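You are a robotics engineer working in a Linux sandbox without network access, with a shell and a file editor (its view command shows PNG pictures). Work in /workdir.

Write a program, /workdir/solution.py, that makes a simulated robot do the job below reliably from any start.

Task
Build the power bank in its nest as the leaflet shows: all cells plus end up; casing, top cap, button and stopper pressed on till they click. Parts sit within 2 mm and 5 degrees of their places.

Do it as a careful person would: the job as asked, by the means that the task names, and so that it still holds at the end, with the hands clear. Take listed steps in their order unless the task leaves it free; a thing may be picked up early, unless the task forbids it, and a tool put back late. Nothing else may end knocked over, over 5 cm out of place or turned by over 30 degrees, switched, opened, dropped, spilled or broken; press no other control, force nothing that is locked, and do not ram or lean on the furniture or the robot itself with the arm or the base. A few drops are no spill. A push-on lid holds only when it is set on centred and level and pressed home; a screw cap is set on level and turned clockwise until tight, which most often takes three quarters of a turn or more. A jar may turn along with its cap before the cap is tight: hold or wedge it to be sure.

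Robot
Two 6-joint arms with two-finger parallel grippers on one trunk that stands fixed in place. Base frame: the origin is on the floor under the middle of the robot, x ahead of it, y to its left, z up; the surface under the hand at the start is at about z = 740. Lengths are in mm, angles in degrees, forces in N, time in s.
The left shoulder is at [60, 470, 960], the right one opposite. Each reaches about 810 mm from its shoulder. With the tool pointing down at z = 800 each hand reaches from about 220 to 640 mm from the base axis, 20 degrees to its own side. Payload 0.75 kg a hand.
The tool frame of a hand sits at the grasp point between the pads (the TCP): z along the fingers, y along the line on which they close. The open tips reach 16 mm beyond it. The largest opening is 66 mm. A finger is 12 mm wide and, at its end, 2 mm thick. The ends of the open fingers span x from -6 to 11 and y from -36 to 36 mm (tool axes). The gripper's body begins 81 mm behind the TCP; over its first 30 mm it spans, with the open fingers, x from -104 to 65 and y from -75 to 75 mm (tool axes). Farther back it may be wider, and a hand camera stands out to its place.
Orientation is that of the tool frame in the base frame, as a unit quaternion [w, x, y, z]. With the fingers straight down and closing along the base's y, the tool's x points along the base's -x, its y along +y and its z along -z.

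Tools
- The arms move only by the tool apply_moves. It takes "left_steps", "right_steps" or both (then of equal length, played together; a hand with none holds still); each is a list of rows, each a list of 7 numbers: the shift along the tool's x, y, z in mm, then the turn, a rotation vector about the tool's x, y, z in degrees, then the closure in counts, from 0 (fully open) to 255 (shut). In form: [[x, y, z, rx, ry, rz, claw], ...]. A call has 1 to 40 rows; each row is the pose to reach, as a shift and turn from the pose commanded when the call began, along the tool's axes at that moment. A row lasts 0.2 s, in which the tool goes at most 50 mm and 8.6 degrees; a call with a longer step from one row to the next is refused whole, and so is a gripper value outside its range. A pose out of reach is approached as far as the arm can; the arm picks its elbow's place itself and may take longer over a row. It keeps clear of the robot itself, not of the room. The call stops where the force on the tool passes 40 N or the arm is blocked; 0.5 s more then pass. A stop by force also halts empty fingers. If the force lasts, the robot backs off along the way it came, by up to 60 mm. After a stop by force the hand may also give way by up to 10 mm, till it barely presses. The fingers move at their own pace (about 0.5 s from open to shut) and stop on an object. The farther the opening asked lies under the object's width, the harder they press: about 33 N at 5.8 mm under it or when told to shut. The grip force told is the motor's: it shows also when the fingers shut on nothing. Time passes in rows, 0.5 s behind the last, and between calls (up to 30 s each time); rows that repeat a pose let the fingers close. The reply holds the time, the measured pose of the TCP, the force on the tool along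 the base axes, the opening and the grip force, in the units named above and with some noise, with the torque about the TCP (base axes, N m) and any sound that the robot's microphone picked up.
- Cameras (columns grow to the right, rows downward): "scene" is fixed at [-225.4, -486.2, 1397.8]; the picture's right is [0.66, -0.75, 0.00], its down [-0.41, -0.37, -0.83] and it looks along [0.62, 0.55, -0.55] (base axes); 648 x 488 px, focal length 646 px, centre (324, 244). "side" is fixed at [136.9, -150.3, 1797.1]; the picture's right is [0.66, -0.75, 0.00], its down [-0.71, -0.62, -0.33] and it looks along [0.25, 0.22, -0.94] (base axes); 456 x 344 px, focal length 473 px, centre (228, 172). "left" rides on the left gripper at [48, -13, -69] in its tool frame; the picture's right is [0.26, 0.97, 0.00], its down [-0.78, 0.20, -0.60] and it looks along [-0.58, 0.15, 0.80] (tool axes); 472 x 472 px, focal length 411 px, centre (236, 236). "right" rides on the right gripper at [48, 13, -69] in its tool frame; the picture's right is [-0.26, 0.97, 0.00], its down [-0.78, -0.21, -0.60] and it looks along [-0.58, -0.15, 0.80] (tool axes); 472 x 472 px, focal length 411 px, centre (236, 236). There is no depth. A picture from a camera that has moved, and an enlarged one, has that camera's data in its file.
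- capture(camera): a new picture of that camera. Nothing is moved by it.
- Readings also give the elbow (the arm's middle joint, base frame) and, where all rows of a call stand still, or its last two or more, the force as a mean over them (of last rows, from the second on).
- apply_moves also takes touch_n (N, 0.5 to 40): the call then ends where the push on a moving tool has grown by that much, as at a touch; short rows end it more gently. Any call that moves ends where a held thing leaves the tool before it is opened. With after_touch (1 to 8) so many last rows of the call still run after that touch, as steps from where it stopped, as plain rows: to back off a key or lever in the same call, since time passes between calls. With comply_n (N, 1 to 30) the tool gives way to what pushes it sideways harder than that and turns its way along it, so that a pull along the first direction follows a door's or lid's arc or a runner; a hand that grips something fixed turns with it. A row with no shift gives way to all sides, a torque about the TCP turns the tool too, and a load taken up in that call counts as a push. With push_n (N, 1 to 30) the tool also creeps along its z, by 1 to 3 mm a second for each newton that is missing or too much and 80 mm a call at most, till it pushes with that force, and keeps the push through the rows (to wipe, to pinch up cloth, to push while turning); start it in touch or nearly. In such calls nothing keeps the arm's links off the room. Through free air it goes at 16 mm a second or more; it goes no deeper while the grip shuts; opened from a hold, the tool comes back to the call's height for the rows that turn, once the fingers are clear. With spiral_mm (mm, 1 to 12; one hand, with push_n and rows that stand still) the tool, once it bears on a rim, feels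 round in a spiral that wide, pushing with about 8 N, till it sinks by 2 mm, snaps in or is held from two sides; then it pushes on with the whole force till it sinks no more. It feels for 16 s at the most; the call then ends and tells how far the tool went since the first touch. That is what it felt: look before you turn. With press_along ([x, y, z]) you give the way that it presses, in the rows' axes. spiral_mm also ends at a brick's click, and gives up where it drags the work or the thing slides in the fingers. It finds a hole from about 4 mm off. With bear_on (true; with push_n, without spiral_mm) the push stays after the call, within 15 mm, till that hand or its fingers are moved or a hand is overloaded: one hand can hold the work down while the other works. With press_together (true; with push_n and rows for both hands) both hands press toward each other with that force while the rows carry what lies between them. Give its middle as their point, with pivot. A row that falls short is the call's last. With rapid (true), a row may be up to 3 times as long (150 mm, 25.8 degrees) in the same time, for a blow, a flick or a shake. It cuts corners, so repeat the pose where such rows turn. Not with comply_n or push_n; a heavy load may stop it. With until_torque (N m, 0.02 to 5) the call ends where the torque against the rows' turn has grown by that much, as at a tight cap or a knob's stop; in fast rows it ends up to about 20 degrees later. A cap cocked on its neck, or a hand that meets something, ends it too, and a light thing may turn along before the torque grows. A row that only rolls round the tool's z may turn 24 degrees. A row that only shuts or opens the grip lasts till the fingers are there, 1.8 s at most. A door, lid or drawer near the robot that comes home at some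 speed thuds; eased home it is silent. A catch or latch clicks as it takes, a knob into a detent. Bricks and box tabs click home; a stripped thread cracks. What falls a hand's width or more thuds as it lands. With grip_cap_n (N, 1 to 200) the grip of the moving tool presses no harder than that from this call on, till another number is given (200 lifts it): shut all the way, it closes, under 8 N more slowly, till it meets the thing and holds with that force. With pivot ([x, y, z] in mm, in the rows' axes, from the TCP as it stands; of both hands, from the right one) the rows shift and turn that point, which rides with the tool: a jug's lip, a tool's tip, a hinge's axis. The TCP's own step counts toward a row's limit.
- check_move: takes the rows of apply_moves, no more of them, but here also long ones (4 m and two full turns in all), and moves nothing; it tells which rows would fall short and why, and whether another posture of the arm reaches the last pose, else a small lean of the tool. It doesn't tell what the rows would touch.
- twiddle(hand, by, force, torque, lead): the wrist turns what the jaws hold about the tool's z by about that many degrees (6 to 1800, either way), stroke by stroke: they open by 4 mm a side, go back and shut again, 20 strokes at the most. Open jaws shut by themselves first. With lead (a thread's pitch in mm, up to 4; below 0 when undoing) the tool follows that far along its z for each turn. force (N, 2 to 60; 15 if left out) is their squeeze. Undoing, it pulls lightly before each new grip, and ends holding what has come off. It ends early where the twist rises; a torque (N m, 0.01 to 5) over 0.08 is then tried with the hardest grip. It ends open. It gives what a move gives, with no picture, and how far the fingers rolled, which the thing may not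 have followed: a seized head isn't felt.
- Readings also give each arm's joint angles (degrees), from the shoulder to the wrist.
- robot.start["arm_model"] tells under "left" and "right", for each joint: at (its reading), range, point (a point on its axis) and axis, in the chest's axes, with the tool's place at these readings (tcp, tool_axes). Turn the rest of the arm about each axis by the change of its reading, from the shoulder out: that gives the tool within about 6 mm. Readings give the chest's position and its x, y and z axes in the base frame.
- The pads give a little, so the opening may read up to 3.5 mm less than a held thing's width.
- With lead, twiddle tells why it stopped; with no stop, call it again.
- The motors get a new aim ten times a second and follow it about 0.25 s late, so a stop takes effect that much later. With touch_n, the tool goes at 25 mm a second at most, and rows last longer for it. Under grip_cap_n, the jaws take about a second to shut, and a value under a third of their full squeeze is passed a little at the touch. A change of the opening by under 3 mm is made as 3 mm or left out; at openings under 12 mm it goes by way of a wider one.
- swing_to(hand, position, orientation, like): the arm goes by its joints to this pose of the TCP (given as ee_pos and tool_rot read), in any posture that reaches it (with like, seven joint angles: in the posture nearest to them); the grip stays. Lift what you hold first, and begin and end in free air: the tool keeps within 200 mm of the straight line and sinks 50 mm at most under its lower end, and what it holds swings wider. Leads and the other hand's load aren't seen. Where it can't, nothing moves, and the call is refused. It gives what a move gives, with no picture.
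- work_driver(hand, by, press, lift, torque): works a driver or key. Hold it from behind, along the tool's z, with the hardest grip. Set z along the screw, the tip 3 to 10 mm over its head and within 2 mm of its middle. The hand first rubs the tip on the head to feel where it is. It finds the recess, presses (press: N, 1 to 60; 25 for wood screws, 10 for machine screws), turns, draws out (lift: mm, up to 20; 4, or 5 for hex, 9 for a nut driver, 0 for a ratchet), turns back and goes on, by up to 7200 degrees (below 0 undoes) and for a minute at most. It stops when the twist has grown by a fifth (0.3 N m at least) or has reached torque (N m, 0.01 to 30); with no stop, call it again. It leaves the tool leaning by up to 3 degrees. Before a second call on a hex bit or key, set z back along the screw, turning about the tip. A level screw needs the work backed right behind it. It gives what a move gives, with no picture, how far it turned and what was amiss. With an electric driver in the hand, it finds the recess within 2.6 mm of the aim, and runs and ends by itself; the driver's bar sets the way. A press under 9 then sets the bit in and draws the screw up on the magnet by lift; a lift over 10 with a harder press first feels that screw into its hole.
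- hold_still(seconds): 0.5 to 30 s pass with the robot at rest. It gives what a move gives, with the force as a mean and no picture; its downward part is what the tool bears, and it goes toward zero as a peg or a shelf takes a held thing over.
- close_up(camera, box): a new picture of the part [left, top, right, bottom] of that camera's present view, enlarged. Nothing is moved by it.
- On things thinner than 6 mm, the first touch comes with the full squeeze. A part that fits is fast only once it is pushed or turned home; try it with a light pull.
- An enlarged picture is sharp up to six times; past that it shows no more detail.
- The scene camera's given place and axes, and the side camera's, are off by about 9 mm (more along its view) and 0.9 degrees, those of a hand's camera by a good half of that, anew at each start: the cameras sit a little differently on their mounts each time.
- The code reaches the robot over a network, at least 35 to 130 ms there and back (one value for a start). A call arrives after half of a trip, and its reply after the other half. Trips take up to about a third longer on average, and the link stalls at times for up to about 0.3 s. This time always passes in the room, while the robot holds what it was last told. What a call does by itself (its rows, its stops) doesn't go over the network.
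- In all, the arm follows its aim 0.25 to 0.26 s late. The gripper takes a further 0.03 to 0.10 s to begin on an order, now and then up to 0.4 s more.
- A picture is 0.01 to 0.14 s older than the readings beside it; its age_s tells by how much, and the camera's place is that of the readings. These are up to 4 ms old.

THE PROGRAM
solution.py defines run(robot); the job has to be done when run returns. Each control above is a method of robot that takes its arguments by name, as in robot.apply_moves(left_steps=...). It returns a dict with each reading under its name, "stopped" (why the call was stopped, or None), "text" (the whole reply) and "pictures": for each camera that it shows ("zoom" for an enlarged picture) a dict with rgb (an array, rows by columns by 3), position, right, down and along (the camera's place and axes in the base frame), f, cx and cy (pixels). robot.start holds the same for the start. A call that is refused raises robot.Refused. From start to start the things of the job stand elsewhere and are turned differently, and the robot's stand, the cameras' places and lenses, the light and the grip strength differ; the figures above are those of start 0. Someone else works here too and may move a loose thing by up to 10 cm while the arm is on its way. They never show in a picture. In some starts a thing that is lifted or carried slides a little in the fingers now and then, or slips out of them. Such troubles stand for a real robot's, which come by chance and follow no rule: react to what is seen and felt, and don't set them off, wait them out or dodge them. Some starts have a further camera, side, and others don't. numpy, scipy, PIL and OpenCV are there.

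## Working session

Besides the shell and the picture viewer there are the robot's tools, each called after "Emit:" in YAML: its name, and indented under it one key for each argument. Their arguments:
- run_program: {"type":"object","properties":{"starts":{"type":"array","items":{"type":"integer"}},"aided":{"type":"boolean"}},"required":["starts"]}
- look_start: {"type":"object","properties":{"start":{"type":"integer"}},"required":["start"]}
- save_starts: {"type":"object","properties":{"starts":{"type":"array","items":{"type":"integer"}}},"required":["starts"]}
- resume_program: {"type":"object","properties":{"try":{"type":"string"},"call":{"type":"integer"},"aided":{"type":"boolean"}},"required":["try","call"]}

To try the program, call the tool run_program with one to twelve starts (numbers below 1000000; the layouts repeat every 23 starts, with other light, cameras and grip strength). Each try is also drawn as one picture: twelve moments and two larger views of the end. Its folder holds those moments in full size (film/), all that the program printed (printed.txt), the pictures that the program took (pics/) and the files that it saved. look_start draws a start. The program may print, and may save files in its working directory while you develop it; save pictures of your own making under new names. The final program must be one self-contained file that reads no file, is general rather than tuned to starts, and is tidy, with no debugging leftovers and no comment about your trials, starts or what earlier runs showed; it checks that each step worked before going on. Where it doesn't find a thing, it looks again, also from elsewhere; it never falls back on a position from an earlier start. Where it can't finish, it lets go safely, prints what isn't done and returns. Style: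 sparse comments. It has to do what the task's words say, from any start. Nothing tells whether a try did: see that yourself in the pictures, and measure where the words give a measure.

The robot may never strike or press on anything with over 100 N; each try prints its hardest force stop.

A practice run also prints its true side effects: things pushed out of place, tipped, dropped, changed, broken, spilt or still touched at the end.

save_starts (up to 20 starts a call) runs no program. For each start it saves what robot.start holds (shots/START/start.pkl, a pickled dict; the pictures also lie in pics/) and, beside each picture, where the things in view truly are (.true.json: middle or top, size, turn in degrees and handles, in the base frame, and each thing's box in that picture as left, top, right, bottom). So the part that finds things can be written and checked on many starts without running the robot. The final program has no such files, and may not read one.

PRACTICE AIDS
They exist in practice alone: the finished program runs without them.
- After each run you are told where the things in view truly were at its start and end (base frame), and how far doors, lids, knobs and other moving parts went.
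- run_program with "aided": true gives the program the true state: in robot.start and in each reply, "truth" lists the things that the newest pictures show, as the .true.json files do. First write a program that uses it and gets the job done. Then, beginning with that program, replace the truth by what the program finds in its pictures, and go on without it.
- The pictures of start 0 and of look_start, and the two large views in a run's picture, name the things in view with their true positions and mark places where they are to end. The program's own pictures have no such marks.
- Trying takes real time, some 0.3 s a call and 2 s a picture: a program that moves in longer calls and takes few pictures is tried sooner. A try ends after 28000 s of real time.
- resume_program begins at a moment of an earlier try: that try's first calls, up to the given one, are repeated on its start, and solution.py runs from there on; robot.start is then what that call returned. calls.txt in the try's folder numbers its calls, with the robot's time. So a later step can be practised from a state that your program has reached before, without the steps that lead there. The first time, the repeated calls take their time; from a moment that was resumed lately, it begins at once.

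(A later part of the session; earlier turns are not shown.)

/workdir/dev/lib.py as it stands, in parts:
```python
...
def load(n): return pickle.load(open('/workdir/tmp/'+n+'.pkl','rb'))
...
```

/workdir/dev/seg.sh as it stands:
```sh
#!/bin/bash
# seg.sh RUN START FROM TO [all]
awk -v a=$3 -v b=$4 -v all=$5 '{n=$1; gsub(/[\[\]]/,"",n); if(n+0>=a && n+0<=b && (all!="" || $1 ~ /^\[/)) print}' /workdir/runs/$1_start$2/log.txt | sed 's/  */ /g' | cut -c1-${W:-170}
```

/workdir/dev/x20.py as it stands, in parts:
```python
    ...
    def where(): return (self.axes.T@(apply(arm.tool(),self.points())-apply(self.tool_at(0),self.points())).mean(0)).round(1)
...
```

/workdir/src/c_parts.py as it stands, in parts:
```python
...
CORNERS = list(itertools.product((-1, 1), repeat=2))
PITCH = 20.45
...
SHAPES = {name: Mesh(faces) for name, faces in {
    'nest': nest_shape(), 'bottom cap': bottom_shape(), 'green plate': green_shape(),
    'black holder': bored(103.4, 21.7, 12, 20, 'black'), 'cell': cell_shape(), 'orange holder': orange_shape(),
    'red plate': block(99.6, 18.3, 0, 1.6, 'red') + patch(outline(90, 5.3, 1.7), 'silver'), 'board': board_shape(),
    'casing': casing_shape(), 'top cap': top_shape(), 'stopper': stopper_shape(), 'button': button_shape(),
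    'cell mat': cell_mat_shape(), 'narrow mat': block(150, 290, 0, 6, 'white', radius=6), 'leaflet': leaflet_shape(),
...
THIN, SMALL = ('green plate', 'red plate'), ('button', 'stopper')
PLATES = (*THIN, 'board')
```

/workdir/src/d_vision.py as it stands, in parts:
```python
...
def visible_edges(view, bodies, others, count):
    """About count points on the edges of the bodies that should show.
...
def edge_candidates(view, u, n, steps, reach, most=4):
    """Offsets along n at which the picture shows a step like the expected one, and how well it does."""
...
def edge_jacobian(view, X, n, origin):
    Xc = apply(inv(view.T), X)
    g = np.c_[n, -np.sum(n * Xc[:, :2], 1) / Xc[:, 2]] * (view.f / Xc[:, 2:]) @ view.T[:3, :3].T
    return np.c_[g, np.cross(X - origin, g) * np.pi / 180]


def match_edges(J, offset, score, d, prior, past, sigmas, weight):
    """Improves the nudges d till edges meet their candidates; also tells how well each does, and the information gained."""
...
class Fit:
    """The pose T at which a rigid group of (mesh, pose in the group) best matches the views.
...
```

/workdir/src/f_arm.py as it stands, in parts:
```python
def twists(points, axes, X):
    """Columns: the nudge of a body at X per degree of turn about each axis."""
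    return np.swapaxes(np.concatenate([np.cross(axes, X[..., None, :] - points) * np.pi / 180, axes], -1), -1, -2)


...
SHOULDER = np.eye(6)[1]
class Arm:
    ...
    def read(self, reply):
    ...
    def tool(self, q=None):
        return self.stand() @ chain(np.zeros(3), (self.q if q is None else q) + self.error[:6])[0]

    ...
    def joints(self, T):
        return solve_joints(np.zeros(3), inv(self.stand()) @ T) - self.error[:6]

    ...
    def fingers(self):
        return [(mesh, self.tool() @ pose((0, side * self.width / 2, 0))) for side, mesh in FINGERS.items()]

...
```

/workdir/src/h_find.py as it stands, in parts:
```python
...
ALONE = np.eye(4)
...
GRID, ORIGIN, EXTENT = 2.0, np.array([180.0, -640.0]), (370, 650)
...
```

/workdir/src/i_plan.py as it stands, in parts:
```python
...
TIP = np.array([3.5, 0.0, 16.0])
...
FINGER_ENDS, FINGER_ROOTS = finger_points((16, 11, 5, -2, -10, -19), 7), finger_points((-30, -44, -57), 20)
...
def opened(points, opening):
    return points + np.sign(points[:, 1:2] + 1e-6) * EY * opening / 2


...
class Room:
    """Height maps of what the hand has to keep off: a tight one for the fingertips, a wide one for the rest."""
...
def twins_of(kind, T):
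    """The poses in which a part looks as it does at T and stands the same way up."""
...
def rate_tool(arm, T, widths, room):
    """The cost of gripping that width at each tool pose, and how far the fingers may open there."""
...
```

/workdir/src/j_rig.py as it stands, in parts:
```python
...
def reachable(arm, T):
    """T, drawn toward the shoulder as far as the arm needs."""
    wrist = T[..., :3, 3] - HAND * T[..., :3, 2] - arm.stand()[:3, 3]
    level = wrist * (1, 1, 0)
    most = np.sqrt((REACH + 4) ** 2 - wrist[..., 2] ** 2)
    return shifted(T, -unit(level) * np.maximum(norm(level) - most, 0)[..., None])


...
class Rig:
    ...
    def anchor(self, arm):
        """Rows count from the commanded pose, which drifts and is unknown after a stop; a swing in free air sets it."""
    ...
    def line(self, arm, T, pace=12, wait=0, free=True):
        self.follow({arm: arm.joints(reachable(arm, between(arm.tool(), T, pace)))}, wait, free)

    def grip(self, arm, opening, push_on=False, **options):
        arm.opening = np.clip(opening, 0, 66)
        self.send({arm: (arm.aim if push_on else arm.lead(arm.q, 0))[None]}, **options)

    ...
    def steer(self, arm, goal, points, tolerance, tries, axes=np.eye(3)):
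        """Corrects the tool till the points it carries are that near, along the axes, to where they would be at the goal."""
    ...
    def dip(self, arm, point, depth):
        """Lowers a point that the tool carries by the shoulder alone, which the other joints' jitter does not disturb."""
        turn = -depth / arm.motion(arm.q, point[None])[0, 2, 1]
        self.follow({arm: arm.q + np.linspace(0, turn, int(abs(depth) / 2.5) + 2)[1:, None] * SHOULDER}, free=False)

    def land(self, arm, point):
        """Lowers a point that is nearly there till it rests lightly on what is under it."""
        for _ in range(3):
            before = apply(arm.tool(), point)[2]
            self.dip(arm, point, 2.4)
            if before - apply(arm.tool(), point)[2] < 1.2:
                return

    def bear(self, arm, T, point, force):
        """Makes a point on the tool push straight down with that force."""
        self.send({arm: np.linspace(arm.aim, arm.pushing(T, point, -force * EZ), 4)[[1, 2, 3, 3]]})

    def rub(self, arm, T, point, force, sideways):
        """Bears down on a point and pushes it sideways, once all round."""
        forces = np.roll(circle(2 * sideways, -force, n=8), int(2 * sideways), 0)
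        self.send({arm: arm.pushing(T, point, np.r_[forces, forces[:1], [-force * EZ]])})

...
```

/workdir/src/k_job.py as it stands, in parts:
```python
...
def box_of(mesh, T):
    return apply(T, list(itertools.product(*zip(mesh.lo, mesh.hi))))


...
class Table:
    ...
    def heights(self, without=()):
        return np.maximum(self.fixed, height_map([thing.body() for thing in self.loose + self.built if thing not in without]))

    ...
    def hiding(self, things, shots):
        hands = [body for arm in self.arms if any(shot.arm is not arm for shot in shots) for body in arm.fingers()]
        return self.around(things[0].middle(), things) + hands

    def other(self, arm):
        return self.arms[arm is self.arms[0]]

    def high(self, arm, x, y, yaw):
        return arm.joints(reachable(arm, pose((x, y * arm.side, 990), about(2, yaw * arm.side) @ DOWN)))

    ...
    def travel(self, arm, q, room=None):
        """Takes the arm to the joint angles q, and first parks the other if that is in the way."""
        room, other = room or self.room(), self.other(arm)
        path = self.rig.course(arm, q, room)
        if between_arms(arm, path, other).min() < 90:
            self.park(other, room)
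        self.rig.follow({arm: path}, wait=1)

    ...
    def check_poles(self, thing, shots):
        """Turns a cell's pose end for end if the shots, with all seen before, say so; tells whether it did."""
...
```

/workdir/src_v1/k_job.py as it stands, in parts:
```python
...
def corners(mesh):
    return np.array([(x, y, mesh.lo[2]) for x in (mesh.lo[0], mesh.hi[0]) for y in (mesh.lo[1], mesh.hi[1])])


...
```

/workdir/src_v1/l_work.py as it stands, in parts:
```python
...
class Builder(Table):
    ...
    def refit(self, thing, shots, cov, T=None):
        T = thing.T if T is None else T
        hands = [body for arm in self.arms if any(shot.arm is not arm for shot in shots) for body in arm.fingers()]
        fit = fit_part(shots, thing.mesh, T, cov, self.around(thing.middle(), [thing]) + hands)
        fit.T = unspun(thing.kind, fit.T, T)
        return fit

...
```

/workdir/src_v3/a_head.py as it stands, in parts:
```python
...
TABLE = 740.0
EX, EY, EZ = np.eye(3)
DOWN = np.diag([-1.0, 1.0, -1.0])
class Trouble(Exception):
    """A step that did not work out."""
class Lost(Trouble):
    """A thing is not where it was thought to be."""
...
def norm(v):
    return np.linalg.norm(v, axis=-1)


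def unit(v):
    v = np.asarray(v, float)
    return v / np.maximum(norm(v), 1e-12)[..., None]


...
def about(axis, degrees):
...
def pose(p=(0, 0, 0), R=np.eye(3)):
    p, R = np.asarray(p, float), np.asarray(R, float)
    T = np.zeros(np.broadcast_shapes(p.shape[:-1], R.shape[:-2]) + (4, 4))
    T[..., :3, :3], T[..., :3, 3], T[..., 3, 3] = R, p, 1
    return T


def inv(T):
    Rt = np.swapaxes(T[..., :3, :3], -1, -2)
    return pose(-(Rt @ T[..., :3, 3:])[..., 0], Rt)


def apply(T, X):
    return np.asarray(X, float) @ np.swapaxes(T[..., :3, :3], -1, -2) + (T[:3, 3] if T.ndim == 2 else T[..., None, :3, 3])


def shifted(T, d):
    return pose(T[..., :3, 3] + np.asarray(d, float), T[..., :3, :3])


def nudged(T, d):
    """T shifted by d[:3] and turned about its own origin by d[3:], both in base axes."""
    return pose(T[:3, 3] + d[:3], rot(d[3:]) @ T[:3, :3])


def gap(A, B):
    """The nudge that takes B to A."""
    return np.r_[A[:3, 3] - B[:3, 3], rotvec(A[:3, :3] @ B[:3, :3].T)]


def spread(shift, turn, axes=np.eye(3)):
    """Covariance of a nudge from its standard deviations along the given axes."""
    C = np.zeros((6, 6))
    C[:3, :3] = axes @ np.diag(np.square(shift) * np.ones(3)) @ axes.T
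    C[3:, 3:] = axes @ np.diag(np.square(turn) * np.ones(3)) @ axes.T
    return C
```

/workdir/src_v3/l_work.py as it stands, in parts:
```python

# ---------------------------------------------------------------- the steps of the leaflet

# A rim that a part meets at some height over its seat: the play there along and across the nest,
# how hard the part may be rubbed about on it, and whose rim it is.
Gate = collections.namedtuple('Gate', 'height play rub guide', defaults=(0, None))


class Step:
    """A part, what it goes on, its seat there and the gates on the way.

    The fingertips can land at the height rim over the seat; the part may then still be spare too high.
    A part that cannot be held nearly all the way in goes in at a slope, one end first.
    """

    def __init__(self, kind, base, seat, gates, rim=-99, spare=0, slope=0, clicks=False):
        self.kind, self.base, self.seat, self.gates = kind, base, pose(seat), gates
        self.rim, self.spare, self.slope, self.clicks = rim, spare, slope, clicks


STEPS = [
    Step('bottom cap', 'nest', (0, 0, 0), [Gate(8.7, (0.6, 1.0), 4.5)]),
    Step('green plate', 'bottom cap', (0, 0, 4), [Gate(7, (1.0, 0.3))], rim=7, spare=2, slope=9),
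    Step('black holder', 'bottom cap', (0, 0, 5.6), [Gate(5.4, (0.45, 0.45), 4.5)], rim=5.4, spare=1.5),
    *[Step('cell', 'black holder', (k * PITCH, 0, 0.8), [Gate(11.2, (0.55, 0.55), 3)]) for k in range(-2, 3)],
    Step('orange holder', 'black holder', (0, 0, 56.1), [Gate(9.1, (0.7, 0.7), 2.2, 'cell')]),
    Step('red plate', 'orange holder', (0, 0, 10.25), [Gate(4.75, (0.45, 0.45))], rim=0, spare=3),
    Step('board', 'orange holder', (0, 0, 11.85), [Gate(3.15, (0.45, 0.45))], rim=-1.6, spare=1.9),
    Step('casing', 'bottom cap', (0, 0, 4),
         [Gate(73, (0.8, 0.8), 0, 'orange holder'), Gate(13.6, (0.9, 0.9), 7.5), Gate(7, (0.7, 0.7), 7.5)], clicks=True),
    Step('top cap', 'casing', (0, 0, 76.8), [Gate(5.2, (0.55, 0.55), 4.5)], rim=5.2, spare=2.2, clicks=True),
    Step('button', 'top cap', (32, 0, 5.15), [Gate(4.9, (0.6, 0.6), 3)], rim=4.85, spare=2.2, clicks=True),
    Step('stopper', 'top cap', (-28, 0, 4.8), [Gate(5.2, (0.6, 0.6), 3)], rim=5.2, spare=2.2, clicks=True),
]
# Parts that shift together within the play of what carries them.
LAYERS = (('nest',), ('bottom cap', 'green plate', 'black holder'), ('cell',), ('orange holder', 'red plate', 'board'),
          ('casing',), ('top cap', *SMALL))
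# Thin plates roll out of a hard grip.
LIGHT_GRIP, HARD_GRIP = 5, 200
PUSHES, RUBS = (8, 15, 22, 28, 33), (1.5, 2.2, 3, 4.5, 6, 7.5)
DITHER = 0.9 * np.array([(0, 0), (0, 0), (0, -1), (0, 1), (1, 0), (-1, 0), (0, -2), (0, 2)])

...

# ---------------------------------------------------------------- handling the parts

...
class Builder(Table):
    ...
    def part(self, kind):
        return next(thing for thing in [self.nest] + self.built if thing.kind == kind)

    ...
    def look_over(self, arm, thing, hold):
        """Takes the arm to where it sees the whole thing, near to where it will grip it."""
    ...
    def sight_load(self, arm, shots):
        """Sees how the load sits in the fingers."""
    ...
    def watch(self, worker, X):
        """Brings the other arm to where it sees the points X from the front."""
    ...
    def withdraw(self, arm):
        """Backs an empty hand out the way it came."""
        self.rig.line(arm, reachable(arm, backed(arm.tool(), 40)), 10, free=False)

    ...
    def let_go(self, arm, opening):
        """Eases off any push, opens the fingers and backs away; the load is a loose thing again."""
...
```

```bash
cd /workdir; cat dev/x30.py | cut -c1-220 | sed -n 1,67p; grep -h BUILT runs/032_start28/log.txt | tail -2; dev/seg.sh 032 36 296 333 | head -40
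```

```text
_MOVES=[]
_send=Rig.send
def send(self,aims,**o):
    b={a:(a.q.copy(),a.aim.copy()) for a in aims}
    try: _send(self,aims,**o)
    finally:
        for a in aims: _MOVES.append((_N[0],a.name,sys._getframe(1).f_code.co_name,sys._getframe(2).f_code.co_name,len(aims[a]),*b[a],a.q.copy(),a.aim.copy(),bool(a.load)))
Rig.send=send
Arm.learn=lambda s,w:0
def scan(robot):
    rig=Rig(robot); arm=rig.arms[0]; rig.anchor(arm); out=[]; rng=np.random.default_rng(int(os.getcwd().split('start')[-1]))
    while len(out)<330:
        R=about(2,rng.uniform(-180,180))@about(1,rng.uniform(0,62)); R=R@about(2,rng.uniform(-180,180))@DOWN
        T=pose((rng.uniform(200,380),rng.uniform(-150,520),rng.uniform(755,880)),R); q=arm.joints(T)
        w=T[:3,3]-HAND*T[:3,2]
        if not np.isfinite(strain(q)) or w[0]>300: continue
        D=inv(chain(arm.shoulder,arm.aim)[0])@T
        try: r=robot._r.check_move(left_steps=[[*D[:3,3],*rotvec(D[:3,:3]),0]])
        except robot.Refused as e: r={'text':'REFUSED '+str(e)}
        out.append((T,q,r['text']))
    pickle.dump(out,open('scan.pkl','wb'))
def take(job,thing,pick_rule,force):
    rig=job.rig; grasps=[g for g in grasps_of(thing.kind) if pick_rule(g)]
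    st=Station(twins_of(thing.kind,thing.T)); rate_stations(job.arms,grasps,[st],job.room([thing]))
    if not np.isfinite(st.cost).any(): say('NO GRASP',thing.kind); return
    leg=Leg(thing,job.arms,grasps,[(st,st,st.cost.argmin())],st.cost.min()); arm=leg.arm
    thing.T=leg.start; job.look_over(arm,thing,leg.hold); q=arm.q; rig.anchor(arm); say('ANCHOR',arm.q-q)
    shots=[rig.shot(arm)]; thing.T=job.locate(thing,shots,spread((2,2,1.2),(1,1,2))).T
    rig.line(arm,reachable(arm,backed(thing.T@leg.hold,24)),18,wait=1); shots.append(rig.shot(arm))
    thing.T=job.refit(thing,shots,spread(1,(0.5,0.5,1))).T; goal=thing.T@leg.hold
    rig.grip(arm,leg.opening); rig.line(arm,backed(goal,1),6)
    rig.steer(arm,goal,opened(np.array([TIP+EY*.1,TIP-EY*.1]),leg.opening),(1.5,1.0,0.6),8,levelled(goal,0)[:3,:3])
    if force: rig.bear(arm,shifted(arm.tool(),-1*EZ),TIP,force)
    taken=inv(arm.tool())@thing.T; arm.opening=0
    for _ in range(4):
        rig.send({arm:(arm.aim if force else arm.lead(arm.q,0))[None]},grip_cap_n=15 if thing.kind=='board' else 5)
        if arm.squeeze>2.5: break
    say('GRIPPED',thing.kind,'force',force,'lean %.0f'%angle(goal[:3,2],-EZ),'w',arm.width,arm.squeeze,'want',leg.grasp.width)
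    if not -2.5<arm.width-leg.grasp.width<3: rig.grip(arm,leg.opening); job.withdraw(arm); say('MISSED'); return
    job.loose.remove(thing); arm.load,arm.grasp,job.leg=thing,squared(taken,leg.grasp),leg
    job.rise(arm); job.sight_load(arm,[rig.shot(arm)]); say('HELD tips at',apply(inv(arm.grasp),TIP).round(1),arm.width)
    spots=job.spots(job.heights(),58,(380,200*arm.side)); 
    for sp in spots:
        for yaw in (0,30,-30,60,-60,90,-90):
            leg.end=pose(sp,about(2,yaw)@levelled(thing.T,0)[:3,:3])
            if rate_tool(arm,(leg.end@leg.grasp.T)[None],np.array([leg.grasp.width]),Room(job.heights(),job.heights()-5))[0][0]<3: break
        else: continue
        break
    job.travel(arm,arm.joints(reachable(arm,shifted(leg.end,110*EZ)@inv(arm.grasp))))
    leg.release=leg.grasp.width+14; job.put_down(leg); say('DOWN')
def run(robot):
    _guard(640); robot=Spy(robot); s=int(os.getcwd().split('start')[-1])
    try:
        if s>=1000: return scan(robot)
        job=Builder(robot); job.steady(); job.survey()
        lean=lambda g:angle(g.T[:3,2],-EZ); flat=lambda g:apply(g.T,FINGER_ENDS)[:,2].min()>0
        B=lambda w:('board',lambda g:g.width==w,0)
        first=lambda k:(k,lambda g:not flat(g),0); again=lambda k,f,l=0:(k,lambda g:flat(g) and abs(lean(g)-l)<6,f)
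        R,G='red plate','green plate'
        plan=[[B(3.8),B(3.8),B(6.35),B(3.8),B(6.35),first(R),again(R,3),again(R,3)],
              [first(R),again(R,3),again(R,6),again(R,3,20),again(R,1.5),again(R,3),B(3.8),B(6.35)],
              [first(G),again(G,3),again(G,6),again(G,3,20),again(G,1.5),again(G,3),B(3.8),B(6.35)]][s%3]
        for k,rule,f in plan:
            try: take(job,next(t for t in job.loose if t.kind==k),rule,f)
            except Trouble as e: say('TROUBLE',e); job.steady(); [job.abandon(a) for a in job.arms if a.load]; job.survey()
    except KeyboardInterrupt as e: print('aborted',e)
    finally: pickle.dump(_MOVES,open('moves.pkl','wb'))
[1534] BUILT button 14 sim 2058 real 3254 cpu 143 mem 521
[1566] BUILT stopper 15 sim 2106 real 3335 cpu 144 mem 521
[296] locate cell s0.68 n277 moved [ 0.5 0.5 -0.3 0.5 -0.1 0. ] [572.7 -10. 800.3] yaw -114.5 tilt 4.5 TRUE [575, -8, 800] yaw -105 tilt 3
[298] locate cell s0.63 n276 moved [-0.1 0.6 -0. 0.6 0.1 0. ] [521. -73.1 820.8] yaw -75.6 tilt 0.6 TRUE [523, -72, 821] yaw -66 tilt 1
[298] stack 8 cell 1 s0.38 n233 [ 1.3 0.4 -0.1 -0.1 0.4 -0.4]
[298] stack 3 black holder 1 s0.40 n170 [ 1.2 0.2 -0. 0. 0. 0.3]
[303] stack 8 cell 1 s0.32 n589 [-1.2 0.4 0.3 -0.1 0.6 0.1]
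[303] stack 3 black holder 1 s0.26 n280 [-0.6 0. -0.7 -0.1 -0. 0. ]
[303] stack 3 black holder 2 s0.26 n318 [ 0.7 -0. -0.7 -0. -0.2 0.1]
[303] locate cell s0.57 n483 moved [-1. -0.7 0.9 -0.7 0.9 0. ] [487.8 -69. 805.6] yaw -75.4 tilt 1.3 TRUE [491, -68, 805] yaw -66 tilt 2
[303] LOOK cell h [16.7] off [[2.9, 2.9], [-2.8, -2.8]]
[303] poles 1
[305] DIP
[312] stack 3 black holder 2 s0.20 n326 [-1.1 -0.5 -0.4 0.1 -0.1 -0.3]
[312] locate cell s0.39 n487 moved [ 1.3 -0. 0.4 -0. -1.3 -0. ] [490. -65.8 798.7] yaw -75.8 tilt 1.2 TRUE [493, -65, 798] yaw -66 tilt 1
[312] LOOK cell h [9.9] off [[-1.3, -1.3], [2.0, 2.0]]
[315] stack 3 black holder 2 s0.25 n330 [-0.5 -0.5 -0.3 0. -0.1 -0.1]
[315] locate cell s0.42 n470 moved [ 0. -0.3 -0. -0.3 -0. -0. ] [491. -66.3 804.4] yaw -75.6 tilt 1.6 TRUE [494, -65, 804] yaw -66 tilt 2
[315] LOOK cell h [15.5] off [[-1.0, -1.0], [3.7, 3.7]]
[322] DIP
[325] ENTERED cell 11.2 [9.2] low 0.0
[327] TROUBLE Trouble('the cell jams') in ['deliver', 'run', 'put_in', 'lower']
[329] locate cell s0.71 n276 moved [ 0.5 6.5 -0.8 5.5 -0.5 -0. ] [490.4 -62.2 873.7] yaw -75.8 tilt 6.5 TRUE [493, -65, 874] yaw -66 tilt 1
[332] locate cell s0.70 n277 moved [ 0.2 0.2 -0.1 0.2 -0.2 -0. ] [520.1 -70.6 822. ] yaw -120.1 tilt 0.5 TRUE [520, -71, 823] yaw -110 tilt 7
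[332] stack 8 cell 1 s0.13 n289 [-0. -0.3 -0.1 0. -0. -0. ]
[332] stack 3 black holder 1 s0.10 n176 [ 0.7 0.1 -0. 0. 0. -0. ]
[332] TROUBLE Lost('the bottom cap is not in its place') in ['run', 'put_in', 'approach', 'sight_guides']
[333] locate cell s0.71 n277 moved [ 0.1 0.2 0. 0.2 -0.1 -0. ] [520.2 -70.5 822. ] yaw -120.1 tilt 0.7 TRUE [520, -71, 823] yaw -110 tilt 7
[333] PUT cell
```

```bash
cd /workdir; grep -E "PICK|STOCK" runs/032_start43/log.txt | cut -c1-200 | head -14; ls runs/032_start43/st | head -30 | tr '\n' ' '; grep -n "def work_area" -A16 src/h_find.py; grep -n "def height_map" -A14 src/h_find.py
```

```text
[44] STOCK 15 red plate [ 554 -263  754] 2; green plate [425 224 754] 2; orange holder [414   9 748] 1; top cap [ 488 -398  749] 4; bottom cap [353 272 752] 2; cell [ 614 -456  774] 0; black holder [6
[57] PICK orange holder right cost 6.4 ASIDE [404.  -8. 740.] at [0.  0.  4.2] z [-0.34  0.   -0.94] 35.7 35.7
[76] PICK orange holder left cost 6.4 ASIDE [404.  -8. 740.] at [0.  0.  4.2] z [-0.34  0.   -0.94] 35.7 35.7
[95] PICK orange holder left cost 6.3 ASIDE [404.  -8. 740.] at [0.  0.  4.2] z [-0.34  0.   -0.94] 35.7 35.7
[113] PICK orange holder left cost 6.3 ASIDE [404.  -8. 740.] at [0.  0.  4.2] z [-0.34  0.   -0.94] 35.7 35.7
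[129] PICK orange holder left cost 6.3 ASIDE [404.  -8. 740.] at [0.  0.  4.2] z [-0.34  0.   -0.94] 35.7 35.7
[146] PICK orange holder left cost 6.3 ASIDE [404.  -8. 740.] at [0.  0.  4.2] z [-0.34  0.   -0.94] 35.7 35.7
[168] PICK orange holder left cost 6.3 ASIDE [404.  -8. 740.] at [0.  0.  4.2] z [-0.34  0.   -0.94] 35.7 35.7
[185] PICK orange holder left cost 6.3 ASIDE [404.  -8. 740.] at [0.  0.  4.2] z [-0.34  0.   -0.94] 35.7 35.7
[202] PICK orange holder left cost 6.3 ASIDE [404.  -8. 740.] at [0.  0.  4.2] z [-0.34  0.   -0.94] 35.7 35.7
[219] PICK orange holder left cost 6.3 ASIDE [404.  -8. 740.] at [0.  0.  4.2] z [-0.34  0.   -0.94] 35.7 35.7
[240] PICK orange holder left cost 6.3 ASIDE [404.  -8. 740.] at [0.  0.  4.2] z [-0.34  0.   -0.94] 35.7 35.7
[257] PICK orange holder left cost 6.3 ASIDE [404.  -8. 740.] at [0.  0.  4.2] z [-0.34  0.   -0.94] 35.7 35.7
[273] PICK orange holder left cost 6.3 ASIDE [404.  -8. 740.] at [0.  0.  4.2] z [-0.34  0.   -0.94] 35.7 35.7
0000.pkl 0044.pkl 0046.pkl 0050.pkl 0055.pkl 0057.pkl 0067.pkl 0076.pkl 0086.pkl 0095.pkl 0104.pkl 0113.pkl 0120.pkl 0129.pkl 0137.pkl 0146.pkl 0159.pkl 0168.pkl 0176.pkl 0185.pkl 0193.pkl 0202.pkl 0210.pkl 0219.pkl 0231.pkl 0240.pkl 0248.pkl 0257.pkl 0264.pkl 0273.pkl 282:def work_area(evidence):
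283-    """Where the parts of this job can lie: on the table, off the leaflet and the next station."""
284-    x, y = evidence.nest.T[:2, 3]
285-    other, seen = evidence.at('not table', TABLE)
286-    table = cv2.morphologyEx(((other < 0.2) & (seen > 0.5)).astype(np.uint8), cv2.MORPH_OPEN, np.ones((5, 5)))
287-    table *= region(x - 300, x + 400, y - 485, y + 520)
288-    rows, columns = (np.flatnonzero(table.sum(axis) > 40) for axis in (1, 0))
289-    (x0, y0), (x1, y1) = ORIGIN + GRID * np.array([[rows[0], columns[0]], [rows[-1], columns[-1]]])
290-    behind = height_map([thing.body() for thing in evidence.furniture if thing.kind in ('leaflet', 'box')]) > TABLE + 20
291-    return region(x0 + 8, x1, y0, y1 - 8) & ~behind
292-
293-
294-def shows(shot, bodies, X):
295-    """Which of the points X no body or finger hides in a shot."""
296-    u, Xc = shot.project(X), apply(inv(shot.T), X)
297-    return shot.inside(u, 3) & (Xc[:, 2] > 10) & (cast(shot, [*bodies, *shot.fingers()], u)[0] > Xc[:, 2] - 1.5)
298-
186:def height_map(bodies, floor=TABLE):
187-    heights = np.full(EXTENT, floor, np.float32)
188-    for mesh, T in bodies:
189-        X = apply(T, mesh.skin)
190-        np.maximum.at(heights, cell_of(X), X[:, 2].astype(np.float32))
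191-    return heights
192-
193-
194-def resting(mesh, R, x, y, ground):
195-    """The pose with rotation R, the middle over (x, y) and the lowest point on the ground."""
196-    middle = R @ (mesh.lo + mesh.hi) / 2
197-    return pose((x - middle[0], y - middle[1], ground - (mesh.tri @ R[2]).min()), R)
198-
199-
200-def apart(kind, A, B):
```

```bash
cd /workdir; cp -r src src_v4; cat > /tmp/e1.py <<'EOF'
exec(open('/workdir/dev/ed.py').read())
L='l_work.py'
s=open('/workdir/src/l_work.py').read()
head_end=s.index('# ---------------------------------------------------------------- handling the parts')
new='''

# ---------------------------------------------------------------- the steps of the leaflet

# A rim that a part meets at some height over its seat: the play there along and across the nest,
# how hard the part may be rubbed about on it, and whose rim it is.
Gate = collections.namedtuple('Gate', 'height play rub guide', defaults=(0, None))


class Step:
    """A part, what it goes on, its seat there, the gates on the way and how far off its seat it can sit.

    The fingertips can land at the height rim over the seat; the part may then still be spare too high.
    A part that cannot be held nearly all the way in goes in at a slope, one end first.
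    """

    def __init__(self, kind, base, seat, gates, loose=(0.35, 0.35), rim=-99, spare=0, slope=0, clicks=False):
        self.kind, self.base, self.seat, self.gates, self.loose = kind, base, pose(seat), gates, loose
        self.rim, self.spare, self.slope, self.clicks = rim, spare, slope, clicks


STEPS = [
    Step('bottom cap', 'nest', (0, 0, 0), [Gate(8.7, (0.6, 1.0), 4.5)], (0.5, 1.2)),
    Step('green plate', 'bottom cap', (0, 0, 4), [Gate(7, (1.0, 0.3))], rim=7, spare=2, slope=9),
    Step('black holder', 'bottom cap', (0, 0, 5.6), [Gate(5.4, (0.45, 0.45), 4.5)], rim=5.4, spare=1.5),
    *[Step('cell', 'black holder', (k * PITCH, 0, 0.8), [Gate(11.2, (0.6, 0.6))], (0.65, 0.65)) for k in range(-2, 3)],
    Step('orange holder', 'black holder', (0, 0, 56.1), [Gate(9.1, (0.7, 0.7), 2.2, 'cell')], (0.65, 0.65)),
    Step('red plate', 'orange holder', (0, 0, 10.25), [Gate(4.75, (0.6, 0.5))], rim=0, spare=3),
    Step('board', 'orange holder', (0, 0, 11.85), [Gate(3.15, (0.6, 0.5))]),
    Step('casing', 'bottom cap', (0, 0, 4), [Gate(73, (0.8, 0.8), 0, 'orange holder'), Gate(13.6, (0.9, 0.9), 7.5, 'black holder'),
                                             Gate(7, (0.7, 0.7), 7.5)], (0.2, 0.2), clicks=True),
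    Step('top cap', 'casing', (0, 0, 76.8), [Gate(5.2, (0.55, 0.55), 4.5)], (0.2, 0.2), rim=5.2, spare=2.2, clicks=True),
    Step('button', 'top cap', (32, 0, 5.15), [Gate(4.9, (0.6, 0.6), 3)], rim=4.85, spare=2.2, clicks=True),
    Step('stopper', 'top cap', (-28, 0, 4.8), [Gate(5.2, (0.6, 0.6), 3)], rim=5.2, spare=2.2, clicks=True),
]
PUSHES, RUBS = (8, 15, 22, 28, 33), (1.5, 2.2, 3, 4.5, 6, 7.5)
DITHER = 0.9 * np.array([(0, 0), (0, 0), (0, -1), (0, 1), (1, 0), (-1, 0), (0, -2), (0, 2)])


def sloped(kind, T, slope):
    """The pose T with one end raised, the other still on its level."""
    return T @ pose(abs(np.sin(np.radians(slope))) * SHAPES[kind].hi[0] * EZ, about(1, slope))


def backed(T, distance):
    return T @ pose((0, 0, -distance))


def feet_of(mesh):
    """The corners of a long part's underside, or the middle of a short one's."""
    return np.array([(x * mesh.hi[0], y * mesh.hi[1], 0) for x, y in CORNERS]) if mesh.hi[0] > 45 else np.zeros((1, 3))


class Stack:
    """How the parts built in, the arms and the load stand to the nest, from all pictures of one step.

    Each has a nudge about a common origin; a part's nudge also moves what it carries, an arm's is its trim.
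    """

    LOAD = -3

    def __init__(self, job, origin):
        self.job, self.origin, self.things, self.seen_from = job, pose(origin), [job.nest, *job.built], {}
        self.home, count = [thing.T for thing in self.things], len(self.things) + 3
        self.links, self.mean, self.cov = np.eye(count), np.zeros((count, 6)), np.eye(6 * count).reshape(count, 6, count, 6) * 1e-4
        for k, thing in enumerate(job.built, 1):
            self.links[k] += self.links[self.things.index(job.part(thing.step.base))]
            along, across = thing.step.loose
            self.cov[k, :, k] = self.here(thing.T, (along, across, 0.15), (0.3, 0.15, 0.8 * across))
        self.free = self.cov.copy()

    def here(self, T, shift, turn):
        """The covariance about the origin for a doubt along and about the axes of T."""
        A = np.c_[np.eye(6, 3), twists(T[:3, 3], np.eye(3), self.origin[:3, 3])]
        return A @ spread(shift, turn, T[:3, :3]) @ A.T

    def number(self, arm):
        return self.job.arms.index(arm) - 2

    def motion(self, nudge):
        return nudged(self.origin, nudge) @ inv(self.origin)

    def motion_of(self, things):
        return self.motion(np.mean([self.links[self.things.index(thing)] @ self.mean for thing in things], 0))

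    def place(self, nudges, shots=()):
        for thing, home, nudge in zip(self.things, self.home, self.links @ nudges):
            thing.T = self.motion(nudge) @ home
        for arm in self.job.arms:
            arm.trim = self.motion(nudges[self.number(arm)])
        for shot in shots:
            shot.place()

    def jog(self, arm):
        """A touch may have shifted the parts within their play, and bent the arm."""
        kept = np.r_[np.full(len(self.things), 0.6), 1, 1, 1]
        self.mean *= kept[:, None]
        self.cov = self.cov * np.outer(kept, kept)[:, None, :, None] + self.free * (1 - kept ** 2)[:, None, None, None]
        self.cov[self.number(arm), :, self.number(arm)] += spread(0.45, 0.1)

    def search(self, shots, guides):
        """A first guess of the nudges that are still in much doubt, one after the other."""
        nudges = self.mean.copy()
        tasks = [(self.number(shot.arm), things, [shot], share)
                 for shot in shots for things, share in ((self.things, 1), (self.things[:1], 0.3))]
        for k in sorted({*range(1, len(self.things))[:1], *map(self.things.index, guides)} - {0}):
            tasks.append((k, list(itertools.compress(self.things, self.links[:, k])), shots, 1))
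        self.place(nudges, shots)
        for k, things, some, share in tasks:
            cov = self.cov[k, :, k] * share
            if cov[0, 0] + cov[1, 1] > 0.3:
                group = [(thing.mesh, inv(self.origin) @ thing.T) for thing in things]
                fit = Fit(some, group, self.origin, cov, self.job.hiding(things, some), count=400, rounds=3)
                nudges[k] += np.sign(k) * gap(fit.T, self.origin)
                self.place(nudges, shots)
        return nudges

    def look(self, shots, guides):
        """Takes in new shots; tells for each edge point of the guides how well it was found."""
        for shot in shots:
            doubt = min(0.05 + 0.08 * np.abs(shot.q - self.seen_from.get(shot.arm, np.inf)).max(), 1.5)
            self.cov[self.number(shot.arm), :, self.number(shot.arm)] += spread((doubt, doubt, doubt / 2), doubt / 5)
            self.seen_from[shot.arm] = shot.q
        nudges, things, links = self.search(shots, guides), list(self.things), self.links.copy()
        holder = next((arm for arm in self.job.arms if arm.load), None)
        if holder:
            self.job.sight_load(holder, shots)
            things.append(holder.load)
            links[self.LOAD, self.number(holder)] = 1
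            self.cov[self.LOAD] = self.cov[:, :, self.LOAD] = 0
            self.cov[self.LOAD, :, self.LOAD] = self.here(holder.tool(), (0.6, 0.4, 0.6), (1, 0.7, 0.5))
        prior = np.linalg.inv(self.cov.reshape(nudges.size, -1))
        for _ in range(2):
            rows = []
            for shot in shots:
                others = [*self.job.hiding(things, [shot]), *shot.fingers()]
                X, u, n, steps, body = visible_edges(shot, [thing.body() for thing in things], others, 900)
                if len(X):
                    moves = links[body] - self.links[self.number(shot.arm)]
                    J = moves[:, :, None] * edge_jacobian(shot, X, n, self.origin[:3, 3])[:, None]
                    rows.append((J.reshape(len(X), -1), *edge_candidates(shot, u, n, steps, 4), body))
            if not rows:
                raise Trouble('the nest is out of sight')
            J, offset, score, body = (np.concatenate(x) for x in zip(*rows))
            step, found, H = match_edges(J, offset, score, np.zeros(nudges.size), prior, (nudges - self.mean).ravel(),
                                         (1.6, 1.2, 0.9, 0.7, 0.6), 0.12)
            nudges += step.reshape(-1, 6)
            self.place(nudges, shots)
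            if holder:
                holder.load.T = self.motion(step.reshape(-1, 6)[self.LOAD]) @ holder.tool() @ holder.grasp
                holder.grasp = inv(holder.tool()) @ holder.load.T
        nudges[self.LOAD] = 0
        self.mean, self.cov = nudges, np.linalg.inv(prior + H).reshape(self.cov.shape)
        return found[np.isin(body, [things.index(guide) for guide in guides])]


class Fitting:
    """Puts the part that an arm holds into its seat, while the other arm watches."""

    def __init__(self, job, step, leg):
        self.job, self.rig, self.step, self.leg, self.arm, self.thing = job, job.rig, step, leg, leg.arm, leg.arm.load
        self.place, self.axes, self.gate, self.clicks = job.seat(step), job.nest.T[:3, :3], step.gates[0], job.rig.clicks
        self.stack, self.watcher = Stack(job, self.place[:3, 3] + self.gate.height * EZ), None
        self.corners = feet_of(self.thing.mesh)
        level = apply(leg.end, self.corners)[:, 2]
        self.leading = level < level.min() + 2
        middle = apply(leg.end, self.corners[self.leading]).mean(0)
        self.uphill = self.axes.T @ unit((leg.end[:3, 3] - middle) * (1, 1, 0)) * (step.slope > 0)

    def guides(self):
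        """The things that make up the present gate."""
        return [thing for thing in self.stack.things if thing.kind == (self.gate.guide or self.step.base)]

    def guided(self, T):
        """A planned pose, moved as the guides have turned out to lie."""
        return self.stack.motion_of(self.guides()) @ T

    def tool_at(self, height, aside=(0, 0, 0)):
        """The tool pose that has the part so high over its place."""
        return self.guided(shifted(self.leg.end, height * EZ + self.axes @ aside)) @ inv(self.arm.grasp)

    def points(self):
        """The part's leading corners in the tool frame."""
        return apply(self.arm.grasp, self.corners[self.leading])

    def height(self):
        """How high the leading corners are over their places."""
        return (apply(self.arm.tool(), self.points()) - apply(self.tool_at(0), self.points()))[:, 2]

    def lowest(self):
        """The height at which the fingertips land."""
        tips = apply(self.leg.end @ inv(self.arm.grasp), opened(FINGER_ENDS, self.leg.grasp.width))[:, 2].min()
        return max(self.place[2, 3] + self.step.rim - tips, 0)

    def scene(self):
        T = self.arm.tool() @ self.arm.grasp if self.arm.load else self.thing.T
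        return np.r_[box_of(*self.job.part(self.step.base).body()), box_of(self.thing.mesh, T)]

    def look(self, arm=None):
        """Looks with the working hand and the watching hand, or with one hand alone."""
        shots = [self.rig.shot(arm or self.arm)]
        if self.watcher and not arm:
            shots.append(self.rig.shot(self.watcher, self.scene()))
        found = self.stack.look(shots, self.guides())
        if len(found) > 100 and found.mean() < 0.1:
            raise Lost('the %s is not in its place' % self.guides()[0].kind)
        return shots

    def approach(self):
        job, arm, rig = self.job, self.arm, self.rig
        others = [thing for thing in job.built if thing.kind == self.thing.kind]
        away = -4 * sum(np.sign(x) for thing in others if abs(x := (inv(self.place) @ thing.T)[0, 3]) < 1.5 * PITCH)
        tops = [box_of(*thing.body())[:, 2].max() - self.place[2, 3] for thing in self.stack.things if thing not in others]
        entry = max(self.gate.height, *tops)
        job.travel(arm, arm.joints(reachable(arm, self.tool_at(entry + 21, (away, 34, 0)))))
        rig.anchor(arm)
        self.look()
        rig.line(arm, self.tool_at(entry + 17, (away, 0, 0)), 12)
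        rig.line(arm, self.tool_at(entry + 7, (away / 4, 0, 0)), 5)
        self.watcher = job.watch(arm, self.scene())
        if job.check_poles(self.thing, self.look()):
            arm.grasp = inv(arm.tool()) @ self.thing.T
            raise Trouble('the cell is upside down')

    def descend(self, height):
        """Goes down in short stretches that keep the part on its line."""
        start = self.height().mean()
        for level in np.linspace(start, height, int(abs(start - height) / 14) + 2)[1:]:
            self.rig.line(self.arm, self.tool_at(level, 2 * self.uphill), 5, free=False)
            if level > height:
                box = apply(self.arm.grasp, box_of(self.thing.mesh, ALONE))
                self.rig.steer(self.arm, self.tool_at(level), box, (1.2, 1.2, 3), 3, self.axes)
        if start - height > 20:
            self.look()

    def try_gate(self, aside):
        """Aims the part at the gate and dips it; where it lands on the rim, feels round. Tells whether it is through."""
        arm, rig, gate = self.arm, self.rig, self.gate
        depth = max(gate.height - 3.5, self.lowest() - 0.5)
        inside = max(gate.height - 1.9, 0.65 * gate.height + 0.35 * self.lowest())
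        q = arm.joints(self.tool_at(gate.height, aside + 2 * self.uphill))
        arc = arm.motion(q, self.points()).mean(0)[:, 1]
        axes = self.axes - np.outer(EZ, arc @ self.axes / arc[2]) * (1, 1, 0)
        if rig.steer(arm, arm.tool(q + SHOULDER * 2.5 / arc[2]), self.points(), (*gate.play, 1.1), 10, axes) > 3:
            return False
        rig.dip(arm, self.points().mean(0), self.height().mean() - depth)
        if self.height().max() > inside and gate.rub:
            middle = self.tool_at(self.height().mean(), aside)
            rig.bear(arm, middle, self.points().mean(0), 5)
            for sideways in RUBS:
                if sideways <= gate.rub and self.height().mean() > inside:
                    rig.rub(arm, middle, self.points().mean(0), 5, sideways)
        self.stack.jog(arm)
        if self.thing.kind != 'cell' or self.height().max() > inside:
            self.look()
        return self.height().max() < inside

    def enter(self):
        """Gets the part through the present gate, and past the last one as far down as it goes in the hand."""
        arm, rig, gate = self.arm, self.rig, self.gate
        for aside in DITHER:
            if self.try_gate(np.r_[aside, 0]) and (gate is not self.step.gates[-1] or self.lower()):
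                return
            rig.line(arm, shifted(arm.tool(), (gate.height + 4.5 - self.height().min()) * EZ), 4, free=False)
            if gate is self.step.gates[0]:
                rig.anchor(arm)
            self.look()
            rig.line(arm, self.tool_at(gate.height + 3, 2 * self.uphill), 4)
        raise Trouble('the %s does not go in' % self.thing.kind)

    def lower(self):
        """Takes the part down in stretches, while it follows; tells whether it came far enough."""
        arm, rig, low = self.arm, self.rig, self.lowest()
        if self.step.slope:
            return self.line_up(max(low + 1, 2.8))
        while (height := self.height().mean()) > low + 0.6:
            rig.line(arm, self.tool_at(max(height - 5.5, low - 0.7)), 3, free=False)
            if self.height().mean() > height - 1:
                break
        if self.height().mean() > low + 1.2 and self.gate.rub and not self.step.clicks:
            rig.bear(arm, arm.tool(), self.points().mean(0), 7)
        return self.step.clicks or self.height().mean() < low + 3.5

    def line_up(self, height):
        """Brings a sloping part's lower end to the wall and its upper end over the opening, so that it falls in when let go."""
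        arm, rig = self.arm, self.rig
        rig.steer(arm, self.tool_at(height, 1.5 * self.uphill), self.points(), (1, 0.45, 0.8), 3, self.axes)
        tolerance = np.where(self.leading[:, None], (0.5, 0.5, 0.9), (9, 0.35, 9))
        for tries in (6, 0, 6, 0, 6):
            if not tries:
                self.look()
            miss = rig.steer(arm, self.tool_at(height, -0.5 * self.uphill), apply(arm.grasp, self.corners), tolerance, tries, self.axes)
            if not tries and miss < 1.4:
                break
        return self.height().max() < self.gate.height - 1

    def clicked(self):
        return self.rig.clicks > self.clicks

    def press(self, arm, point):
        """Pushes down harder and harder till there is a click."""
        start = arm.tool()
        with contextlib.suppress(Trouble):
            for force in PUSHES:
                if not self.clicked():
                    self.rig.bear(arm, shifted(start, (arm.tool() - start)[2, 3] * EZ), point, force)
        self.rig.bear(arm, arm.tool(), point, 0)

    def touch(self, X):
        """Sets the shut fingertips of a hand lightly on the point X; tells the arm and the point on it that touches."""
        job, rig = self.job, self.rig
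        room, options = Room(job.heights(), np.full(EXTENT, TABLE, np.float32)), []
        turns = np.array(list(itertools.product(range(0, 360, 15), range(-40, 41, 5))), float)
        R = self.axes @ about(2, turns[:, 0]) @ DOWN @ about(1, turns[:, 1])
        points = TIP + 4.5 * np.outer(np.clip(-R[:, 2, 0] / 0.08, -1, 1), EX)
        T = pose(X - (R @ points[..., None])[..., 0], R)
        for arm in job.arms:
            cost = rate_tool(arm, T, np.zeros(len(T)), room)[0] + (turns[:, 1] / 25) ** 2 + np.abs(R[:, :, 1] @ self.axes[:, 0])
            cost += np.nan_to_num(np.abs(arm.joints(T) - arm.q).max(1)) / 100
            options.append((cost.min(), arm, cost.argmin()))
        cost, arm, k = min(options, key=lambda option: option[0])
        if not np.isfinite(cost):
            raise Trouble('out of reach')
        arm.opening = 66
        job.travel(arm, arm.joints(shifted(T[k], 18 * EZ)))
        rig.anchor(arm)
        self.look(arm)
        rig.grip(arm, 0, grip_cap_n=HARD_GRIP)
        rig.line(arm, shifted(T[k], 3 * EZ), 5)
        rig.steer(arm, shifted(T[k], 2.5 * EZ), points[k][None], (0.7, 0.7, 1), 6, self.axes)
        rig.land(arm, points[k])
        self.stack.jog(arm)
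        return arm, points[k]

    def seen(self):
        """Where the part lies now that it is let go, and how far its corners are from their places."""
        job, thing, shots = self.job, self.thing, self.look()
        seat = min(twins_of(thing.kind, self.guided(self.place)), key=lambda T: norm(gap(T, thing.T)[3:]))
        best = job.refit(thing, shots, spread((1.2, 1.2, 0.4), (0.5, 0.5, 1)), seat)
        high, (length, width, _) = self.step.gates[-1].height, thing.mesh.hi
        tilts = [about(axis, sign * min(np.degrees(high / size / 2), 20)) for axis, size in ((0, width), (1, length)) for sign in (-1, 1)]
        for askew in [pose(high * EZ), *(pose(high / 2 * EZ, R) for R in tilts if length > 45)]:
            fit = job.refit(thing, shots, spread(1.5, (3, 1.5, 1.5), self.axes), seat @ askew)
            if fit.score > best.score + 0.04:
                best = fit
        if best.score < 0.2:
            raise Lost('the %s is gone from its seat' % thing.kind)
        thing.T = best.T
        return apply(best.T, self.corners) - apply(seat, self.corners)

    def settle(self, off):
        """Nudges a part that lies on a rim toward its place, with a fingertip near its worse end."""
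        ends = off.reshape(2, 2, 3).mean(1)
        worse = int(np.argmax(norm(ends)))
        normal = self.thing.T[:3, 2] * (1, 1, 0)
        way = unit(-ends[worse] * (1, 1, 0) / 2 + unit(normal) * min(norm(normal) / 0.03, 1))
        spot = apply(self.thing.T, ((2 * worse - 1) * 42, 0, 2 if self.thing.kind in PLATES else self.thing.mesh.hi[2]))
        arm, _ = self.touch(spot)
        self.rig.line(arm, shifted(arm.tool(), way * (norm(ends[worse, :2]) + 2.5) - EZ), 2, free=False)
        self.job.withdraw(arm)

    def review(self):
        """Brings both cameras back to look at the part."""
        self.job.look_over(self.arm, self.thing, self.leg.hold)
        self.watcher = self.job.watch(self.arm, self.scene())

    def check(self):
        """Makes sure that the part let go lies in its seat, or ready to be pressed home."""
        limit = self.gate.height - 1.2 if self.step.clicks else 1.8
        for attempt in range(5):
            off = self.seen()
            if off[:, 2].max() < limit or self.clicked():
                return
            if attempt == 4 or self.thing.kind in ('cell', 'casing', *SMALL) or norm(off).max() > 12:
                raise Trouble('the %s is not in its seat' % self.thing.kind)
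            self.settle(off)
            self.review()

    def put_in(self):
        job, arm, thing, step = self.job, self.arm, self.thing, self.step
        self.approach()
        for self.gate in step.gates:
            self.descend(self.gate.height + 3)
            self.enter()
        if step.clicks and self.lowest() < 0.3:
            self.press(arm, self.points().mean(0))
        if thing.kind == 'casing' and not self.clicked():
            raise Trouble('the casing does not click')
        job.let_go(arm, self.leg.release)
        self.stack.jog(arm)
        if not self.clicked():
            self.check()
        for _ in range(3):
            if step.clicks and not self.clicked():
                presser, point = self.touch(apply(thing.T, (0, 0, thing.mesh.hi[2])))
                self.press(presser, point)
                job.withdraw(presser)
        if step.clicks and not self.clicked():
            job.doubts.append('the %s did not click' % thing.kind)

    def run(self):
        try:
            self.put_in()
        finally:
            self.stack.place(0 * self.stack.mean)
        self.thing.T, self.thing.step = self.place, self.step
        self.job.loose.remove(self.thing)
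        self.job.built.append(self.thing)


'''
open('/workdir/src/l_work.py','w').write(new+s[head_end:])
EOF
python3 /tmp/e1.py; cat dev/ed.py
```

```text
def sub(f,a,b):
    f='/workdir/src/'+f if '/' not in f else f
    s=open(f).read(); assert s.count(a)==1,(f,s.count(a),a[:80]); open(f,'w').write(s.replace(a,b))
def cut(f,a,b,new):
    """replace from the start of a up to (not including) b"""
    f='/workdir/src/'+f if '/' not in f else f
    s=open(f).read(); assert s.count(a)==1,(f,s.count(a),a[:80]); i=s.index(a); j=s.index(b,i+1) if b else len(s); open(f,'w').write(s[:i]+new+s[j:])
```

```bash
cd /workdir; dev/seg.sh 032 28 1440 1570 | grep -vE "stack|locate" | head -50
```

```text
[1447] LOOK top cap h [8.6 8.3 9.2 8.8] off [[-1.5, -1.7], [-0.8, 0.0]]
[1451] DIP
[1455] LOOK top cap h [3.8 3.8 3.6 3.7] off [[0.2, 0.2], [0.8, 0.6]]
[1455] ENTERED top cap 5.2 [3.8 3.8 3.6 3.7] low 3.3
[1455] LOWERED top cap [3.8 3.8 3.6 3.7]
[1460] SEEN top cap z [1.6 1.4 1.6 1.4] xy [[0.5, 0.3], [0.3, 0.7]] TRUE [490, 75, 838] yaw -90 tilt 0
[1465] DIP
[1469] PRESSED top cap True
[1470] BUILT top cap 13 sim 1953 real 3121 cpu 138 mem 521
[1470] PICK button right cost 7.5 ASIDE [369. -91. 752.] at [-1.7 0. 9.6] z [-0.87 0. 0.5 ] 26.8 26.8
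[1482] PUT button
[1493] EXAMINED button [361.3 -91.3 752.8] yaw -119.7 tilt 90.5 TRUE [358, -89, 752] yaw 61 tilt 90
[1493] PICK button right cost 3.2 last at [-1.4 0. 7.2] z [-0.71 0. -0.71] 26.8 26.8
[1510] LOOK button h [11.9] off [[2.3, 2.3], [0.9, 0.9]]
[1515] DIP
[1519] LOOK button h [2.9] off [[0.4, 0.4], [-0.1, -0.1]]
[1519] ENTERED button 4.9 [2.9] low 1.0
[1520] LOWERED button [4.1]
[1525] SEEN button z [1.] xy [[-0.1, -0.3], [-0.1, -0.3]] TRUE [491, 43, 844] yaw 43 tilt 0
[1530] DIP
[1533] PRESSED button True
[1534] BUILT button 14 sim 2058 real 3254 cpu 143 mem 521
[1534] PICK stopper left cost 2.5 last at [-0.3 0. 6.6] z [-0.13 0. -0.99] 24.1 24.1
[1550] LOOK stopper h [17.3] off [[-0.5, -0.5], [0.7, 0.7]]
[1556] DIP
[1559] LOOK stopper h [3.1] off [[-0.1, -0.1], [-0.4, -0.4]]
[1559] ENTERED stopper 5.2 [3.1] low 0.0
[1560] LOWERED stopper [1.5]
[1563] PRESSED stopper True
[1566] BUILT stopper 15 sim 2106 real 3335 cpu 144 mem 521
[1568] END 15 sim 2114 real 3341
```

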